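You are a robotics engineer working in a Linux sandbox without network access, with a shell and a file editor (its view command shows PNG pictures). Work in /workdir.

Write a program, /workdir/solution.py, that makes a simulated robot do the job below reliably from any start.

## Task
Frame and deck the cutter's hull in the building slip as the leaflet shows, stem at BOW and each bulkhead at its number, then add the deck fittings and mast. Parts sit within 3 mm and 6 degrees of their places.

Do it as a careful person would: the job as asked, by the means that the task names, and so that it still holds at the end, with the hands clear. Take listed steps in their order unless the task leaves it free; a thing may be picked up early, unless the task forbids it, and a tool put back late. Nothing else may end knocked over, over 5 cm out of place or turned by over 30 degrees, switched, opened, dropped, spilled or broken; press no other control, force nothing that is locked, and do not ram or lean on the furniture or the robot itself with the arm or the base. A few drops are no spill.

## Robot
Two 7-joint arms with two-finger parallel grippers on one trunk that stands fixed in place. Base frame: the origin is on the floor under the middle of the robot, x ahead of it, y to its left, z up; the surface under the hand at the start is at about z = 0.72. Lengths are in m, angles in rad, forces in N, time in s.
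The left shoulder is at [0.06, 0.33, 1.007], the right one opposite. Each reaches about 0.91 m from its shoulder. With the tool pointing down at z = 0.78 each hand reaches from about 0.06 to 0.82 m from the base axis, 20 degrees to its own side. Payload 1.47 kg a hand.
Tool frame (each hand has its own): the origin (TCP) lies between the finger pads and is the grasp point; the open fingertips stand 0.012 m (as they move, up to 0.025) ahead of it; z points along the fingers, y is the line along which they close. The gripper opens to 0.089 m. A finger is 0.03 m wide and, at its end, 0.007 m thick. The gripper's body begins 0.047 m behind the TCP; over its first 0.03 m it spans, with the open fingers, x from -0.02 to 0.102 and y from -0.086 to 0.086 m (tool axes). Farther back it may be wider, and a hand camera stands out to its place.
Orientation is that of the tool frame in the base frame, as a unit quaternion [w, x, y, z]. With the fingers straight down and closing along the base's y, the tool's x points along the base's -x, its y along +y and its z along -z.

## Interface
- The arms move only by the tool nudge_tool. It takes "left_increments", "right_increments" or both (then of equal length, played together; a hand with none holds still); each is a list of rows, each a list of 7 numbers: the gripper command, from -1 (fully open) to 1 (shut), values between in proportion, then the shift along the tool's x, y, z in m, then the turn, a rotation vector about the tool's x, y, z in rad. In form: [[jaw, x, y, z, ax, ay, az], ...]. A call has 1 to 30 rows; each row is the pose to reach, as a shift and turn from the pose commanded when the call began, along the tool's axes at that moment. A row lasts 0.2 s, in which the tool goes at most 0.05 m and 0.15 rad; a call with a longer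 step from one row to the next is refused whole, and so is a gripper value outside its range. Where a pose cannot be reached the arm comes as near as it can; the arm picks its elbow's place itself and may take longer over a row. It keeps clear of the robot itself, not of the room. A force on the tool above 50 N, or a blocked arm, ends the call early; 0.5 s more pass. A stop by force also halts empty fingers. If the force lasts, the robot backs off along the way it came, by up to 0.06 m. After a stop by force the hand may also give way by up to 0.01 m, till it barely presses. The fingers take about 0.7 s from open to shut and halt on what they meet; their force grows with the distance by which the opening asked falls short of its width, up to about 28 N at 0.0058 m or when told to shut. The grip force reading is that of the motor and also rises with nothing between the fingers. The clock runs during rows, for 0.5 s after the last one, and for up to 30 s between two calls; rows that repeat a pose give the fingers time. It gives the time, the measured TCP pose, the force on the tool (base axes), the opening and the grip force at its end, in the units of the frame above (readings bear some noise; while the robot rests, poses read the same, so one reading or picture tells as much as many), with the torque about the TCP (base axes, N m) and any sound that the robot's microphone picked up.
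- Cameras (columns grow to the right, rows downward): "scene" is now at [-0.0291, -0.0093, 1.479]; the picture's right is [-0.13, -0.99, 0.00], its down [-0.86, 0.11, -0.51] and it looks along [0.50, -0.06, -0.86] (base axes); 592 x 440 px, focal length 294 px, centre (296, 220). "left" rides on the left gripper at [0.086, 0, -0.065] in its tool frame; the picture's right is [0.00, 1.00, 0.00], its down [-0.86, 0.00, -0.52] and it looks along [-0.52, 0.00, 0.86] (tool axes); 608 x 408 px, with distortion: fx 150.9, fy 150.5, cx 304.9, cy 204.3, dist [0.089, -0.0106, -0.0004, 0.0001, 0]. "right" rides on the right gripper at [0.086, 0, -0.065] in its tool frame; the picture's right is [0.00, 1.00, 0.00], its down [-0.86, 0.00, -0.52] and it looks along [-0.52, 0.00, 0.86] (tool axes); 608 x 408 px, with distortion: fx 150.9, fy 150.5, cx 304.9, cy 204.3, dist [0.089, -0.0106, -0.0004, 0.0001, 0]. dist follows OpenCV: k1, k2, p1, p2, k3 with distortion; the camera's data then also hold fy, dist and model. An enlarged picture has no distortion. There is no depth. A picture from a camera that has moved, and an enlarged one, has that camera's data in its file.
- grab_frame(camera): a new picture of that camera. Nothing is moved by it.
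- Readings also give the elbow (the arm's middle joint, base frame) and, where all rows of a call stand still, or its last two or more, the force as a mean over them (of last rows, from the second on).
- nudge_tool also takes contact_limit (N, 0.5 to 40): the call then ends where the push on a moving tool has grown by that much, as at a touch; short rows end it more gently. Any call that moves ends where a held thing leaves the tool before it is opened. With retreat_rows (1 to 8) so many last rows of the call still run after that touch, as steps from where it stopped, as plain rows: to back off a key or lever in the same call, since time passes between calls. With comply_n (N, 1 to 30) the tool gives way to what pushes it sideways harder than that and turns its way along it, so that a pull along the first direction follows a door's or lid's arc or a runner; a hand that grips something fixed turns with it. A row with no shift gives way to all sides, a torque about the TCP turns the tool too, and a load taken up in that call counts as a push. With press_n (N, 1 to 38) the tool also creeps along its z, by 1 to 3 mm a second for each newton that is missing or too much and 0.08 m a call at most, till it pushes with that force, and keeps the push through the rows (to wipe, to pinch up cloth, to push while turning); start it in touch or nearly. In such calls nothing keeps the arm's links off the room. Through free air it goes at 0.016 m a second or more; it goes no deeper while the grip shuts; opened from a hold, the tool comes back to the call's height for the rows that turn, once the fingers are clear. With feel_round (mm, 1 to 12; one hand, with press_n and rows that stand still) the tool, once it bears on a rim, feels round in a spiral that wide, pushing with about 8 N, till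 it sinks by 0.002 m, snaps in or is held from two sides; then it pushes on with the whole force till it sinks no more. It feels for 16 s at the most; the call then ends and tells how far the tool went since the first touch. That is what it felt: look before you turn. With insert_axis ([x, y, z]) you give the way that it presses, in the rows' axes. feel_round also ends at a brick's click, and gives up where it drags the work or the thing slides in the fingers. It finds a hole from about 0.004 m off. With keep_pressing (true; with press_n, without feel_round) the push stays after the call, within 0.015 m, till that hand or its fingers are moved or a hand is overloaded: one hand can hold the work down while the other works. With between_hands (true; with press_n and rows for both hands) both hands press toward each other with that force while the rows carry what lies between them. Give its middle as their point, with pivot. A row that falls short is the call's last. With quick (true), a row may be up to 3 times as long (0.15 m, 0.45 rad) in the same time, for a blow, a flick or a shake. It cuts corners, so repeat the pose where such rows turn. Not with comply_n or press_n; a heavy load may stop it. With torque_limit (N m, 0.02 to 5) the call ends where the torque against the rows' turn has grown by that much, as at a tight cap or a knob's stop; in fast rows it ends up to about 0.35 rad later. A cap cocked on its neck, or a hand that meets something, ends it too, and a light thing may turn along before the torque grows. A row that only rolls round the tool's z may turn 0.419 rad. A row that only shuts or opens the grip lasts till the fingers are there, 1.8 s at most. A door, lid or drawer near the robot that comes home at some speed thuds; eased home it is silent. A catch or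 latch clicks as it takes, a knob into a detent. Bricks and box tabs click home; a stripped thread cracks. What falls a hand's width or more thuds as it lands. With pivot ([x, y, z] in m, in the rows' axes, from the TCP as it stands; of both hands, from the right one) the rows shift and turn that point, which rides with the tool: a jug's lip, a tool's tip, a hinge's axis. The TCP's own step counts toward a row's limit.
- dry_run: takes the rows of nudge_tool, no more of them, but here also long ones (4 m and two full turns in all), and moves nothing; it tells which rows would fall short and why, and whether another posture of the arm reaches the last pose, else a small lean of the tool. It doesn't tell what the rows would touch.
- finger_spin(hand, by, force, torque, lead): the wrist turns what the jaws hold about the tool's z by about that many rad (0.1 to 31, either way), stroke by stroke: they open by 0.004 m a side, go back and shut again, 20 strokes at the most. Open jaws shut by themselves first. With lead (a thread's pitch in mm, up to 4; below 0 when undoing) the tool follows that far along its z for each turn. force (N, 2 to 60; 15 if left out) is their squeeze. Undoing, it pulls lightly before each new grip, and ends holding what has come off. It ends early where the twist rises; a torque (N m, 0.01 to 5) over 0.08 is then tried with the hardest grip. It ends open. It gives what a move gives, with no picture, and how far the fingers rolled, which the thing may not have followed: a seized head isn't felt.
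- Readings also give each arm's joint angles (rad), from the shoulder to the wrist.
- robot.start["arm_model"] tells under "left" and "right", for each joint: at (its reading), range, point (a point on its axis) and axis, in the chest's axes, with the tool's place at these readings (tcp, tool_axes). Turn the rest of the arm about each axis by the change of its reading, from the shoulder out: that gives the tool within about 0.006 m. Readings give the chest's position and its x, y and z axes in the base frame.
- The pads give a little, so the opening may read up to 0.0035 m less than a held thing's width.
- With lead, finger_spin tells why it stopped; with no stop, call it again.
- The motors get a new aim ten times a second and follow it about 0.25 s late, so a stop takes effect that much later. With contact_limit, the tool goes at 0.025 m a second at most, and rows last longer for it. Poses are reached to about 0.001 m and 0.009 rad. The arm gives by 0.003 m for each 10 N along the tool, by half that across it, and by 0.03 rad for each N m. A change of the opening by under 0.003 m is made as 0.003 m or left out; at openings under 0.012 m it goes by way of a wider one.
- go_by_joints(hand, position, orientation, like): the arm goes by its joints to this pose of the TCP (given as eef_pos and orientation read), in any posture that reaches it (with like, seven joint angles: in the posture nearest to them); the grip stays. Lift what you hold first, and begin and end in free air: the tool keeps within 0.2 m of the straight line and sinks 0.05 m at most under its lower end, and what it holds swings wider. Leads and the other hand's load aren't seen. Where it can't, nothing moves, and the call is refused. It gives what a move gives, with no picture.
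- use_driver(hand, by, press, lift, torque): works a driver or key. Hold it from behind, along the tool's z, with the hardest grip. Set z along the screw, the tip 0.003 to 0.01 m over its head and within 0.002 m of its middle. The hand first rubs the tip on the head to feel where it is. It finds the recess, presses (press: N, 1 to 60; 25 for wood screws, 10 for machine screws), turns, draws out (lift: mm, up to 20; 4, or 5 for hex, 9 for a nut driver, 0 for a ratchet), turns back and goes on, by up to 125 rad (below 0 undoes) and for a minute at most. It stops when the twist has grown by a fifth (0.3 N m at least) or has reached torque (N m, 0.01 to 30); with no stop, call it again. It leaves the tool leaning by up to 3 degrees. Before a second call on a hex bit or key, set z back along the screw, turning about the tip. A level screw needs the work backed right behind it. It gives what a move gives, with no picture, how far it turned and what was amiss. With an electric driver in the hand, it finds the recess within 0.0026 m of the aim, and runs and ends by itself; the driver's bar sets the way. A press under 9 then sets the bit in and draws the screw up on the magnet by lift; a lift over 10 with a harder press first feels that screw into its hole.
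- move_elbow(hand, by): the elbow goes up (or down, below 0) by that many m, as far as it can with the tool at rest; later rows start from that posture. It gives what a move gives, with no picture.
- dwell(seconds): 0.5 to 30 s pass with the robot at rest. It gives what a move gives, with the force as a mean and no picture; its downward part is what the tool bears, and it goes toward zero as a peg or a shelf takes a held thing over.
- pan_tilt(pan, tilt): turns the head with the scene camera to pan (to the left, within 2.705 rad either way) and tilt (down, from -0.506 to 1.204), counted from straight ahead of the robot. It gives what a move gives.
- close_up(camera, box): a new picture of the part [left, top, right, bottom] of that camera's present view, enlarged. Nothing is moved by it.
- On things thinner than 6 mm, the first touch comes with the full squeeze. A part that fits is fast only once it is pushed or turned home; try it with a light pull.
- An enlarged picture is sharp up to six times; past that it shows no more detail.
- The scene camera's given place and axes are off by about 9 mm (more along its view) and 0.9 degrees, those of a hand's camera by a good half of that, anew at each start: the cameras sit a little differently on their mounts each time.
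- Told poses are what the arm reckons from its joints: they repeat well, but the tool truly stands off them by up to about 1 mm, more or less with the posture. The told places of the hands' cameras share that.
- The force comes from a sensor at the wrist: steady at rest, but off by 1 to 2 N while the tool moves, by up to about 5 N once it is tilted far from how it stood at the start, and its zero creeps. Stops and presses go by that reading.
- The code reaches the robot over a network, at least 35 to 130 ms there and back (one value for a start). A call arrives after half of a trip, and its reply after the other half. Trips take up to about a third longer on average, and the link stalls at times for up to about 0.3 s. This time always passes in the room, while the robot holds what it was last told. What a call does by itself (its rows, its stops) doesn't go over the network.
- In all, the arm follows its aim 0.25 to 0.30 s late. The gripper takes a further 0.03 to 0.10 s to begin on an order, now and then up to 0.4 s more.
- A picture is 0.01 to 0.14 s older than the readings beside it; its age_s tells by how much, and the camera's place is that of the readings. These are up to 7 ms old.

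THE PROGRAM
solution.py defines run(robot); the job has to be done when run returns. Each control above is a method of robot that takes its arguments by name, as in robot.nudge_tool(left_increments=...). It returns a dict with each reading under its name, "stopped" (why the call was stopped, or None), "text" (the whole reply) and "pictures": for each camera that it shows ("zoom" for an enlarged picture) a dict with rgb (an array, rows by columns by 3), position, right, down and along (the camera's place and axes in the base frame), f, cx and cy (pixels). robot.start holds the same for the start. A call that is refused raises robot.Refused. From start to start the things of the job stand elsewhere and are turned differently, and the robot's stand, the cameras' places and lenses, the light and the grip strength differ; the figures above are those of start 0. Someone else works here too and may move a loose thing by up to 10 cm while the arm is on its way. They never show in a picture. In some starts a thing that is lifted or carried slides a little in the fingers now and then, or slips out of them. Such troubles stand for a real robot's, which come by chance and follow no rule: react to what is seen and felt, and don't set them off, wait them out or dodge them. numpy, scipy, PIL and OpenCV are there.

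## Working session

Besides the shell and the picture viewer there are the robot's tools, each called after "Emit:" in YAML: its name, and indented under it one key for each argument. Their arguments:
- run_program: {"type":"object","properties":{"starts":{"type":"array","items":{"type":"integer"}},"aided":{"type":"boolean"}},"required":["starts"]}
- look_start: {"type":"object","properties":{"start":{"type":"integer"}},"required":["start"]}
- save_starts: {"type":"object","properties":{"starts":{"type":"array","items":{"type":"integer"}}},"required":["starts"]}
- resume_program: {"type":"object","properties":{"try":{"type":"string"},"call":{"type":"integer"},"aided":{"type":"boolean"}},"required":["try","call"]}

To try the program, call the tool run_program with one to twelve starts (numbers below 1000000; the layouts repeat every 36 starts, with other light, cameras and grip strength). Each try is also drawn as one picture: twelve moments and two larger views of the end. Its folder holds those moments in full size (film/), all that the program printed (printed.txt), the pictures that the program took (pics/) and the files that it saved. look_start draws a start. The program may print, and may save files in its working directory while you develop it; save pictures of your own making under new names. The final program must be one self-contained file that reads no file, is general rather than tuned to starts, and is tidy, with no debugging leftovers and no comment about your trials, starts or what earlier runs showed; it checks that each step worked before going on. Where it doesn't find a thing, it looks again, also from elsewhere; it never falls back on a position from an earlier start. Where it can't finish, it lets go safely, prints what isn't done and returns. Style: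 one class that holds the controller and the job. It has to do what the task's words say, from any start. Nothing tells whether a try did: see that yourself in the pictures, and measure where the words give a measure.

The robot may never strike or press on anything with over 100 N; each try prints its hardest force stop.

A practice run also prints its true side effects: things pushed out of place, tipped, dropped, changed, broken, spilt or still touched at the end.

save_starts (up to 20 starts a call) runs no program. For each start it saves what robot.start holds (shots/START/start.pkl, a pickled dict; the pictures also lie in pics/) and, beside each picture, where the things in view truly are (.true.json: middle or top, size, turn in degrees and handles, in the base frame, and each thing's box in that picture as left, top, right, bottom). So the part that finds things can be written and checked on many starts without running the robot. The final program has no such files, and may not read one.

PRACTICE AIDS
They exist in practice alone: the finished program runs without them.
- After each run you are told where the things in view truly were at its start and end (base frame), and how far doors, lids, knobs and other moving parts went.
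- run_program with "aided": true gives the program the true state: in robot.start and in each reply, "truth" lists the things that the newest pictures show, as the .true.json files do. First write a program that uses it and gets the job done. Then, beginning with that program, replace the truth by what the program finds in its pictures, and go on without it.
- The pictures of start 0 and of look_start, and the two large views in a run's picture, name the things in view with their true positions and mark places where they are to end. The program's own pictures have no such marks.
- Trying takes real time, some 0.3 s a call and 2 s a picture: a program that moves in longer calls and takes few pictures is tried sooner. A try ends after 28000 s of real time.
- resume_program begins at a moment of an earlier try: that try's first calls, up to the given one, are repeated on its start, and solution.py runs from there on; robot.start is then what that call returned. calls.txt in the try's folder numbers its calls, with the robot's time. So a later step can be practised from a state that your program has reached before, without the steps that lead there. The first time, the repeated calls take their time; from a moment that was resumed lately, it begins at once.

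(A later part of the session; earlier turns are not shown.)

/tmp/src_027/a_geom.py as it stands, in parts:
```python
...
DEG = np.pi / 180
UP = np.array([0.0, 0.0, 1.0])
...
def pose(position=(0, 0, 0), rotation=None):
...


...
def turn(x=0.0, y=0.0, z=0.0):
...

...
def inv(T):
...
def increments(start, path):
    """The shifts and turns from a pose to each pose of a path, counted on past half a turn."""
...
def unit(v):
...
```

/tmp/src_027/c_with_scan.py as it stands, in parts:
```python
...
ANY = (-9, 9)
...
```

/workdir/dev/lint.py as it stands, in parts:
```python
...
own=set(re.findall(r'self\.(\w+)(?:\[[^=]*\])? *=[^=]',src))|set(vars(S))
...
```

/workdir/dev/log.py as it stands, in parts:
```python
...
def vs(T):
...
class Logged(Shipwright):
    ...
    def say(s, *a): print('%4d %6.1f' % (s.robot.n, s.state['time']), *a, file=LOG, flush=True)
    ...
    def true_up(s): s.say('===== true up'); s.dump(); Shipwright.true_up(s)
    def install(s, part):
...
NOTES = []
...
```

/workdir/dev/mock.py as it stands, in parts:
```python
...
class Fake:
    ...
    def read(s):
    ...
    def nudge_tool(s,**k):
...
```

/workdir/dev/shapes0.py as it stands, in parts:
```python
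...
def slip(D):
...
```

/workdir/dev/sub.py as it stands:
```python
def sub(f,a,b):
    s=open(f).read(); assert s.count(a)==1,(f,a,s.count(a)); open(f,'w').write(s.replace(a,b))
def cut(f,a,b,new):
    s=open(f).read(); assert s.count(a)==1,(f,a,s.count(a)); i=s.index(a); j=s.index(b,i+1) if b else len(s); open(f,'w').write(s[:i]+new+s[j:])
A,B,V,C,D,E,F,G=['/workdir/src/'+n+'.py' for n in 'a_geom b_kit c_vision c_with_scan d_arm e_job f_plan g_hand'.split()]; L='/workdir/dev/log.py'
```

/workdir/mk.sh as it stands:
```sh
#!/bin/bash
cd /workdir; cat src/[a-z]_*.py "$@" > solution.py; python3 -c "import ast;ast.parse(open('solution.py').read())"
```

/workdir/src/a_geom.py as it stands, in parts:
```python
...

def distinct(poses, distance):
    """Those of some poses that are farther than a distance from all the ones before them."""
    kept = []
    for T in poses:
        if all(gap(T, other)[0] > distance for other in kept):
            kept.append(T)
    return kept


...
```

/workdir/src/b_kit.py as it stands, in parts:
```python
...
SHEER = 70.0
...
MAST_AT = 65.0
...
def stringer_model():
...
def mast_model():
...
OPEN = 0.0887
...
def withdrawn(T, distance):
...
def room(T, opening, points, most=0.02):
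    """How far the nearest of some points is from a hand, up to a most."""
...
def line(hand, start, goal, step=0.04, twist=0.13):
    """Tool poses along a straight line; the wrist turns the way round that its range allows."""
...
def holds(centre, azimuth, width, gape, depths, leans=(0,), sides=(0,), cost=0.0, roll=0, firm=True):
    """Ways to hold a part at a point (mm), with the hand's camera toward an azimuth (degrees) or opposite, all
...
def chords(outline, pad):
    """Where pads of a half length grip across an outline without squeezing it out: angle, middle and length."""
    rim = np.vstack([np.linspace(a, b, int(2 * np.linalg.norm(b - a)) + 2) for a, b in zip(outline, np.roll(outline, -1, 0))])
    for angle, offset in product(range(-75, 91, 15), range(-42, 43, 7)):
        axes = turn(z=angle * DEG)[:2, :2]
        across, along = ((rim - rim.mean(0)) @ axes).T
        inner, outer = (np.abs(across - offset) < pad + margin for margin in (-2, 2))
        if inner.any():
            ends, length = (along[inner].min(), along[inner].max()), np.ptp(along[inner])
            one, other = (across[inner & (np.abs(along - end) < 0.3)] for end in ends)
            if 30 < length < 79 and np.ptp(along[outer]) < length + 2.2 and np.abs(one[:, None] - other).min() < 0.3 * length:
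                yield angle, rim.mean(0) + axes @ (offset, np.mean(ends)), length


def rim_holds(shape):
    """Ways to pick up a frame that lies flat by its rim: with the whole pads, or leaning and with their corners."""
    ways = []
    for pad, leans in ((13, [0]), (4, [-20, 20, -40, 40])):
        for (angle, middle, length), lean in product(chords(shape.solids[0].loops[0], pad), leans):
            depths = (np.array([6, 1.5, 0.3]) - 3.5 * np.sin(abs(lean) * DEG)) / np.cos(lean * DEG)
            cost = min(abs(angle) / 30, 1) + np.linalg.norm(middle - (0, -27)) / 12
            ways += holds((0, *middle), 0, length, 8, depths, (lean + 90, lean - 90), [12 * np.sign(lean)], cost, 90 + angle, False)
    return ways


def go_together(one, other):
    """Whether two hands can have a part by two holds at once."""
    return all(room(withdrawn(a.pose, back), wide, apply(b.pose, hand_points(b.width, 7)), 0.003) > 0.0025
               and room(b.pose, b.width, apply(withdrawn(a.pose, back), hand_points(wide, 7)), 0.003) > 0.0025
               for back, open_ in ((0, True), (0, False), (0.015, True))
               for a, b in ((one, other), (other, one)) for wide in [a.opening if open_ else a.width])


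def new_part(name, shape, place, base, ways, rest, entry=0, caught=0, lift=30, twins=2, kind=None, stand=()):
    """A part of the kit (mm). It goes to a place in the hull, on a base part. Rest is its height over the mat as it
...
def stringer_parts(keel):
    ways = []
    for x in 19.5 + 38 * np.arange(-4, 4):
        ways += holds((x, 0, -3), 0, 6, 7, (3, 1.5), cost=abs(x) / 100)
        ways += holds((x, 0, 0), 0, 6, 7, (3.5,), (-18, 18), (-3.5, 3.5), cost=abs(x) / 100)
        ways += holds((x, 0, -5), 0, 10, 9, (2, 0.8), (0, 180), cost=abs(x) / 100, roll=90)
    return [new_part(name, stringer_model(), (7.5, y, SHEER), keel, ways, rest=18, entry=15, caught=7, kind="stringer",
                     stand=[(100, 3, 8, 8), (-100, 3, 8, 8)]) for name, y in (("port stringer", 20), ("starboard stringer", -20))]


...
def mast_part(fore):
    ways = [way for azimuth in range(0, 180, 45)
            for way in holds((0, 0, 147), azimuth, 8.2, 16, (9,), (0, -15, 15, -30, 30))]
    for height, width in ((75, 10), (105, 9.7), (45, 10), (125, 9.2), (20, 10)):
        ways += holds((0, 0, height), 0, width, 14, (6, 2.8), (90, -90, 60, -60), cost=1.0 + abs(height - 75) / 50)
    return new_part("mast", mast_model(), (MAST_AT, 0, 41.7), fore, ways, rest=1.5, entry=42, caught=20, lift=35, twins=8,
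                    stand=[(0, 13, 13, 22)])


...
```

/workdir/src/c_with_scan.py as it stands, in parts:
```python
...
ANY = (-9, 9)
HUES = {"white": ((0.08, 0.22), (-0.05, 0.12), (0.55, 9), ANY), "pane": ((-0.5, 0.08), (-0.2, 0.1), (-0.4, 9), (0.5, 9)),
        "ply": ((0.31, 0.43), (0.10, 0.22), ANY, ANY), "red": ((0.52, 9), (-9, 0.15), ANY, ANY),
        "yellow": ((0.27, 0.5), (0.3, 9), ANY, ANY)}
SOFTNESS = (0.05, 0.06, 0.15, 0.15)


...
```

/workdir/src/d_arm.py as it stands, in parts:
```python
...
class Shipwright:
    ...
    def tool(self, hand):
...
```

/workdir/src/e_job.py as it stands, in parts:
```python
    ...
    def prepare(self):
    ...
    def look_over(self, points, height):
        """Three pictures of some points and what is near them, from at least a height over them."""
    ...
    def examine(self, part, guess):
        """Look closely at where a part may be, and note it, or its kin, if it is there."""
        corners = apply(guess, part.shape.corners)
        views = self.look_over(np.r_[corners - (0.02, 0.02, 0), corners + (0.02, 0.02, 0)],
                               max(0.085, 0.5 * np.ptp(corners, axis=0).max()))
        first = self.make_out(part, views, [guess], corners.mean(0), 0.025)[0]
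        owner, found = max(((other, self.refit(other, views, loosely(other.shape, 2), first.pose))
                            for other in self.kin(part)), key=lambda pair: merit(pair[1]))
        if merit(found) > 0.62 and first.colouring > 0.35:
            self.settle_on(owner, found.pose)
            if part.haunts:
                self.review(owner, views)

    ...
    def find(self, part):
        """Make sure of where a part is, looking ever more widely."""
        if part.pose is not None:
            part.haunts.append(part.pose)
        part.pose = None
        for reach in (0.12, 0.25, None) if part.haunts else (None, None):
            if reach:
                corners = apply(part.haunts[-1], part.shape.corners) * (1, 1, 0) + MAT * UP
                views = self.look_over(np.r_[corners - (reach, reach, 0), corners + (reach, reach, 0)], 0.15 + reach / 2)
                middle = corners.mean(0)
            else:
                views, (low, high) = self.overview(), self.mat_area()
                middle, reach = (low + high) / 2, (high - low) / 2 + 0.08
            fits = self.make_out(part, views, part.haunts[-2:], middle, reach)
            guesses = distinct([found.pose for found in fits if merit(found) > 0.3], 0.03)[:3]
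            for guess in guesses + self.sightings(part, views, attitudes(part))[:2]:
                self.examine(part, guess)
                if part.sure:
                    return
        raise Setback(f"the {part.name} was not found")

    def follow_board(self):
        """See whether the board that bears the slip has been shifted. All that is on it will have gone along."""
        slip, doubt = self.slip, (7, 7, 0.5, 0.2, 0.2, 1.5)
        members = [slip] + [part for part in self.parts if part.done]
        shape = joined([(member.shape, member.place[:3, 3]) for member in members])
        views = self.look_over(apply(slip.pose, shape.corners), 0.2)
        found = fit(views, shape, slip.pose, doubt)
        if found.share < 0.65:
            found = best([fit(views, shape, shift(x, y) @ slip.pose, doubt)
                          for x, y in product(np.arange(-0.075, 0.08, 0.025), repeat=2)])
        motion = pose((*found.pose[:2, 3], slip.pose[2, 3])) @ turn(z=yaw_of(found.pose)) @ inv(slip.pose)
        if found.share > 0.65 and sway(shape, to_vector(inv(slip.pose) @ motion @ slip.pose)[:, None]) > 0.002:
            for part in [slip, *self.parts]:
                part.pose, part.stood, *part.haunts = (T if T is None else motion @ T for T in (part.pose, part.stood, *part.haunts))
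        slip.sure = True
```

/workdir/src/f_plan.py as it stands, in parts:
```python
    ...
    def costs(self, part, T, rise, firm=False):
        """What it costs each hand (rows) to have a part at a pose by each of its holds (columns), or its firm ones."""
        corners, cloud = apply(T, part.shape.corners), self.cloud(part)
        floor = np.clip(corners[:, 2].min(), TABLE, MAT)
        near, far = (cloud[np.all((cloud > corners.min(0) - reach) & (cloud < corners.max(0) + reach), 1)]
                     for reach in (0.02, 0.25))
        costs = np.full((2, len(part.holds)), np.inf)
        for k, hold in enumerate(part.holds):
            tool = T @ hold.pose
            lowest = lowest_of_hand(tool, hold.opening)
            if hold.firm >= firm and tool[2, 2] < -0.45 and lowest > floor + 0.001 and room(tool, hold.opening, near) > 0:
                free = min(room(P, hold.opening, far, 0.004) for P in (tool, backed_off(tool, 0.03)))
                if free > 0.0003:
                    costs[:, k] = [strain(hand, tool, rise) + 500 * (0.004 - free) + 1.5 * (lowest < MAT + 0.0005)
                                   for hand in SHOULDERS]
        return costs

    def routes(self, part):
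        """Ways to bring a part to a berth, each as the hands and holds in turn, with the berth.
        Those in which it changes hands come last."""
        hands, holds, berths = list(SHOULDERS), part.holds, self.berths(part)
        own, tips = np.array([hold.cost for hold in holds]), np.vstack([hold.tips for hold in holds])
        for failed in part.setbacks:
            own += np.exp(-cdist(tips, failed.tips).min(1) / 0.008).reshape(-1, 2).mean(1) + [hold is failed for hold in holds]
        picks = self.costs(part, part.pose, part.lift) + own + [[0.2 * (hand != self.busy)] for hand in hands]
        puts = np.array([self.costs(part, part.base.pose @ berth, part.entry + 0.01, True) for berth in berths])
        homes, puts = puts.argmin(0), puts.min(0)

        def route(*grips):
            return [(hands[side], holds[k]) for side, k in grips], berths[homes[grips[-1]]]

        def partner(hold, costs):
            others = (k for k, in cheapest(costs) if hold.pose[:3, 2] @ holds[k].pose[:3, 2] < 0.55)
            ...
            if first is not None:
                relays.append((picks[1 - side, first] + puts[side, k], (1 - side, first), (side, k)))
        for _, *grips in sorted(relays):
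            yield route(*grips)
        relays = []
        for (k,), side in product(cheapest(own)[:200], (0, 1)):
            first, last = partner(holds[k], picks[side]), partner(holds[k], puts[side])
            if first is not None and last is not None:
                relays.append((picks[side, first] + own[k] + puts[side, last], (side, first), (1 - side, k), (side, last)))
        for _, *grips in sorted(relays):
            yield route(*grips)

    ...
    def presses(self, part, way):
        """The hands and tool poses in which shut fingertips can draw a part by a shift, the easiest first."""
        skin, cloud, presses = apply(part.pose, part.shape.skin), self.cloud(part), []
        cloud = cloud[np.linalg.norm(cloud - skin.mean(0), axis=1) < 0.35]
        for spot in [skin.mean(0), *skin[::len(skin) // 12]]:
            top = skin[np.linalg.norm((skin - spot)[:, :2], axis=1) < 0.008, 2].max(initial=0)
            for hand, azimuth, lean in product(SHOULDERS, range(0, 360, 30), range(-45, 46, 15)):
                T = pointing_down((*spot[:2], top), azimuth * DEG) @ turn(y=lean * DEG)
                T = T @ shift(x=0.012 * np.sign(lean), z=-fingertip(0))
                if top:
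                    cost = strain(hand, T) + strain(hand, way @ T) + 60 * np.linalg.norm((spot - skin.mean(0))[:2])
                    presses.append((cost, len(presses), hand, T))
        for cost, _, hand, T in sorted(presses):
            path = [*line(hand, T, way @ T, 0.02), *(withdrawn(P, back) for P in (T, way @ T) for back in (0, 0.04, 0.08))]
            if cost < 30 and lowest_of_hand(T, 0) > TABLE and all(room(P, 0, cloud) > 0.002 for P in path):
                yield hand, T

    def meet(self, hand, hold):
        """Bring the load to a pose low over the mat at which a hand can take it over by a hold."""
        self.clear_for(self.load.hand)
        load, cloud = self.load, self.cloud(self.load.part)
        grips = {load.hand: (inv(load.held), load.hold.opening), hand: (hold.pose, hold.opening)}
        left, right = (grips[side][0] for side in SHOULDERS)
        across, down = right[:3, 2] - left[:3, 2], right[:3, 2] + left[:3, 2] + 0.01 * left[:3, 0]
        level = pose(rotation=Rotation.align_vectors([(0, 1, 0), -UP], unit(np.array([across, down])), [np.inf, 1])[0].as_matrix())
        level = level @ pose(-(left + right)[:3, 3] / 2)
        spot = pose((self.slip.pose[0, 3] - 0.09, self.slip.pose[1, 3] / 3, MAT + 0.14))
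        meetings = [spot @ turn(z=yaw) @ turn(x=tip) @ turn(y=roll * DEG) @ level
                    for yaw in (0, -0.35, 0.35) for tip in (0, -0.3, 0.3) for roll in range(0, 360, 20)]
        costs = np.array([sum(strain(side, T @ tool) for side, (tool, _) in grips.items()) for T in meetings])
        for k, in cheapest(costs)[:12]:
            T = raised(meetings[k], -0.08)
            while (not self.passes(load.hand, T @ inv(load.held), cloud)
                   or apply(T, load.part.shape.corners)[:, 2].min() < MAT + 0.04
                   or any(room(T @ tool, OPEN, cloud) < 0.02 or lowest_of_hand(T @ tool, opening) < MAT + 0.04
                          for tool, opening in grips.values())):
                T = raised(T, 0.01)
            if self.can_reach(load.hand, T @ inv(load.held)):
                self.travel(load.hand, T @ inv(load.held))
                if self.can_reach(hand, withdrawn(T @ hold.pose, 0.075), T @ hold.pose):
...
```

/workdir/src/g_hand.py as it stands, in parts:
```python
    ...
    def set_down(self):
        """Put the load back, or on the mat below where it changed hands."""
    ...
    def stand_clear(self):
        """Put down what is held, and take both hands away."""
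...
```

```bash
cd /workdir && cat > /tmp/ed3.py <<'EOF'
exec(open('/workdir/dev/sub.py').read())
cut(B,'''    rim = np.vstack([np.linspace(a, b, int(2 * np.linalg.norm(b - a)) + 2)''','''def go_together''','''    rim = np.vstack([np.linspace(a, b, int(2 * np.linalg.norm(b - a)) + 2)
                     for a, b in zip(outline, np.roll(outline, -1, 0))])
    for angle, offset in product(range(-75, 91, 15), range(-42, 43, 7)):
        axes = turn(z=angle * DEG)[:2, :2]
        across, along = ((rim - rim.mean(0)) @ axes).T
        inner, outer = (np.abs(across - offset) < pad + margin for margin in (-2, 2))
        if inner.any():
            ends, length = (along[inner].min(), along[inner].max()), np.ptp(along[inner])
            one, other = (across[inner & (np.abs(along - end) < 0.3)] for end in ends)
            skew = np.abs(one[:, None] - other).min() / max(length, 1)
            if 30 < length < 79 and np.ptp(along[outer]) < length + 2.2 and skew < 0.3:
                yield angle, rim.mean(0) + axes @ (offset, np.mean(ends)), length


def rim_holds(shape):
    """Ways to pick up a frame that lies flat by its rim: with the whole pads, or leaning and with their corners."""
    ways = []
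    for pad, leans in ((13, [0]), (4, [-20, 20, -40, 40])):
        for (angle, middle, length), lean in product(chords(shape.solids[0].loops[0], pad), leans):
            depths = (np.array([6, 1.5, 0.3]) - 3.5 * np.sin(abs(lean) * DEG)) / np.cos(lean * DEG)
            cost = min(abs(angle) / 30, 1) + np.linalg.norm(middle - (0, -27)) / 12
            ways += holds((0, *middle), 0, length, 8, depths, (lean + 90, lean - 90), [12 * np.sign(lean)], cost,
                          roll=90 + angle, firm=False)
    return ways


''')
sub(B,'''    return [new_part(name, stringer_model(), (7.5, y, SHEER), keel, ways, rest=18, entry=15, caught=7, kind="stringer",
                     stand=[(100, 3, 8, 8), (-100, 3, 8, 8)]) for name, y in (("port stringer", 20), ("starboard stringer", -20))]''',
'''    return [new_part(name, stringer_model(), (7.5, y, SHEER), keel, ways, rest=18, entry=15, caught=7, kind="stringer",
                     stand=[(100, 3, 8, 8), (-100, 3, 8, 8)])
            for name, y in (("port stringer", 20), ("starboard stringer", -20))]''')
sub(B,'''    return new_part("mast", mast_model(), (MAST_AT, 0, 41.7), fore, ways, rest=1.5, entry=42, caught=20, lift=35, twins=8,
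                    stand=[(0, 13, 13, 22)])''','''    return new_part("mast", mast_model(), (MAST_AT, 0, 41.7), fore, ways, rest=1.5, entry=42, caught=20, lift=35,
                    twins=8, stand=[(0, 13, 13, 22)])''')
sub(C,'''HUES = {"white": ((0.08, 0.22), (-0.05, 0.12), (0.55, 9), ANY), "pane": ((-0.5, 0.08), (-0.2, 0.1), (-0.4, 9), (0.5, 9)),
        "ply": ((0.31, 0.43), (0.10, 0.22), ANY, ANY), "red": ((0.52, 9), (-9, 0.15), ANY, ANY),
''','''HUES = {"white": ((0.08, 0.22), (-0.05, 0.12), (0.55, 9), ANY),
        "pane": ((-0.5, 0.08), (-0.2, 0.1), (-0.4, 9), (0.5, 9)),
        "ply": ((0.31, 0.43), (0.10, 0.22), ANY, ANY),
        "red": ((0.52, 9), (-9, 0.15), ANY, ANY),
''')
sub(E,'''                views = self.look_over(np.r_[corners - (reach, reach, 0), corners + (reach, reach, 0)], 0.15 + reach / 2)
                middle = corners.mean(0)
''','''                views, middle = self.look_over(widened(corners, reach), 0.15 + reach / 2), corners.mean(0)
''')
sub(E,'''        views = self.look_over(np.r_[corners - (0.02, 0.02, 0), corners + (0.02, 0.02, 0)],
                               max(0.085, 0.5 * np.ptp(corners, axis=0).max()))
''','''        views = self.look_over(widened(corners, 0.02), max(0.085, 0.5 * np.ptp(corners, axis=0).max()))
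''')
sub(A,'''def distinct(''','''def widened(points, margin):
    return np.r_[points - (margin, margin, 0), points + (margin, margin, 0)]


def distinct(''')
sub(E,'''                part.pose, part.stood, *part.haunts = (T if T is None else motion @ T for T in (part.pose, part.stood, *part.haunts))
''','''                part.pose, part.stood, *part.haunts = (None if T is None else motion @ T
                                                       for T in (part.pose, part.stood, *part.haunts))
''')
sub(F,'''            if hold.firm >= firm and tool[2, 2] < -0.45 and lowest > floor + 0.001 and room(tool, hold.opening, near) > 0:
''','''            usable = hold.firm >= firm and tool[2, 2] < -0.45 and lowest > floor + 0.001
            if usable and room(tool, hold.opening, near) > 0:
''')
sub(F,'''            own += np.exp(-cdist(tips, failed.tips).min(1) / 0.008).reshape(-1, 2).mean(1) + [hold is failed for hold in holds]
''','''            nearness = np.exp(-cdist(tips, failed.tips).min(1) / 0.008)
            own += nearness.reshape(-1, 2).mean(1) + [hold is failed for hold in holds]
''')
sub(F,'''                relays.append((picks[side, first] + own[k] + puts[side, last], (side, first), (1 - side, k), (side, last)))
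''','''                cost = picks[side, first] + own[k] + puts[side, last]
                relays.append((cost, (side, first), (1 - side, k), (side, last)))
''')
sub(F,'''            path = [*line(hand, T, way @ T, 0.02), *(withdrawn(P, back) for P in (T, way @ T) for back in (0, 0.04, 0.08))]
''','''            path = line(hand, T, way @ T, 0.02) + [withdrawn(P, back) for P in (T, way @ T) for back in (0, 0.04, 0.08)]
''')
sub(F,'''        level = pose(rotation=Rotation.align_vectors([(0, 1, 0), -UP], unit(np.array([across, down])), [np.inf, 1])[0].as_matrix())
        level = level @ pose(-(left + right)[:3, 3] / 2)
''','''        level = Rotation.align_vectors([(0, 1, 0), -UP], unit(np.array([across, down])), [np.inf, 1])[0]
        level = pose(rotation=level.as_matrix()) @ pose(-(left + right)[:3, 3] / 2)
''')
EOF
python3 /tmp/ed3.py && ./mk.sh && python3 dev/lint.py
cat > dev/e11.py <<'EOF'
# practice only: let go of parts 1 to 5.5 s after the grip, as the natural slips do
SHARE = 0.45
def main(w):
    import zlib
    rng = np.random.default_rng(zlib.crc32(w.lens['left']['rgb'].tobytes())); todo = {p.name for p in w.parts if rng.random() < SHARE}; plain = w.follow; out = []; due = {}
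    def follow(hand, path, **o):
        L = w.load
        if L and L.hand == hand and L.part.name in todo:
            t = due.setdefault(L.part.name, w.state['time'] + rng.uniform(0.8, 5.5)); k = max(0, int((t - w.state['time']) / 0.2))
            if k < min(len(path), 27):
                todo.remove(L.part.name); P = (list(path) + [path[-1]] * 2)[:k + 2]
                rows = [[1.0 if i < k else 1 - 2 * min(L.width + 0.006, OPEN) / OPEN, *r] for i, r in enumerate(increments(w.aim[hand], P))]
                w.state = w.robot.nudge_tool(**{hand + '_increments': rows}); w.aim[hand] = w.tool(hand)
                w.say('DROP', L.part.name, '%d/%d' % (k, len(path)), vs(inv(w.slip.pose) @ w.tool(hand) @ L.held)); L.part.dropped = True
                return plain(hand, [w.aim[hand]] * 2)
        return plain(hand, path, **o)
    w.follow = follow
    w.prepare()
    for step in w.steps:
        for p in step:
            if p.base is w.slip or p.base.done:
                for _ in range(6):
                    if not p.done: w.install(p)
                if not p.done:
                    out.append(p.name); w.say('LOST', p.name)
                    with suppress(Setback): w.load and w.set_down()
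                    if not p.sure: p.pose, p.haunts = None, []
    with suppress(Setback): w.true_up()
    w.stand_clear(); NOTES[:] = ['drops %d lost %s' % (sum(hasattr(p, 'dropped') for p in w.parts), out)]
EOF
./mk.sh dev/log.py; cp -r src /tmp/src_028
```

```text
unused globals []
unused methods []
unknown self attrs []
long lines []
```

```bash
cd /workdir && tail -5 solution.py && python3 dev/lint.py 2>&1 | head -5 | cut -c1-200; ls runs | tail -3; rm -f log.txt fits.pkl
```

```text
    import base64, zlib
    d = pickle.loads(zlib.decompress(base64.b64decode(text)))
    for p in [s.slip, *s.parts]: vars(p).update(d['parts'][p.name])
    del d['parts']; vars(s).update(d)
Logged.restore_text = restore_text
unused globals ['sys']
unused methods []
unknown self attrs []
long lines [2072, 2073, 2076, 2078, 2079, 2087, 2092, 2093, 2098, 2103, 2107, 2112, 2114, 2116, 2118, 2120, 2122, 2124, 2126, 2129, 2132, 2149]
027_start5
027_start6
027_start7
```

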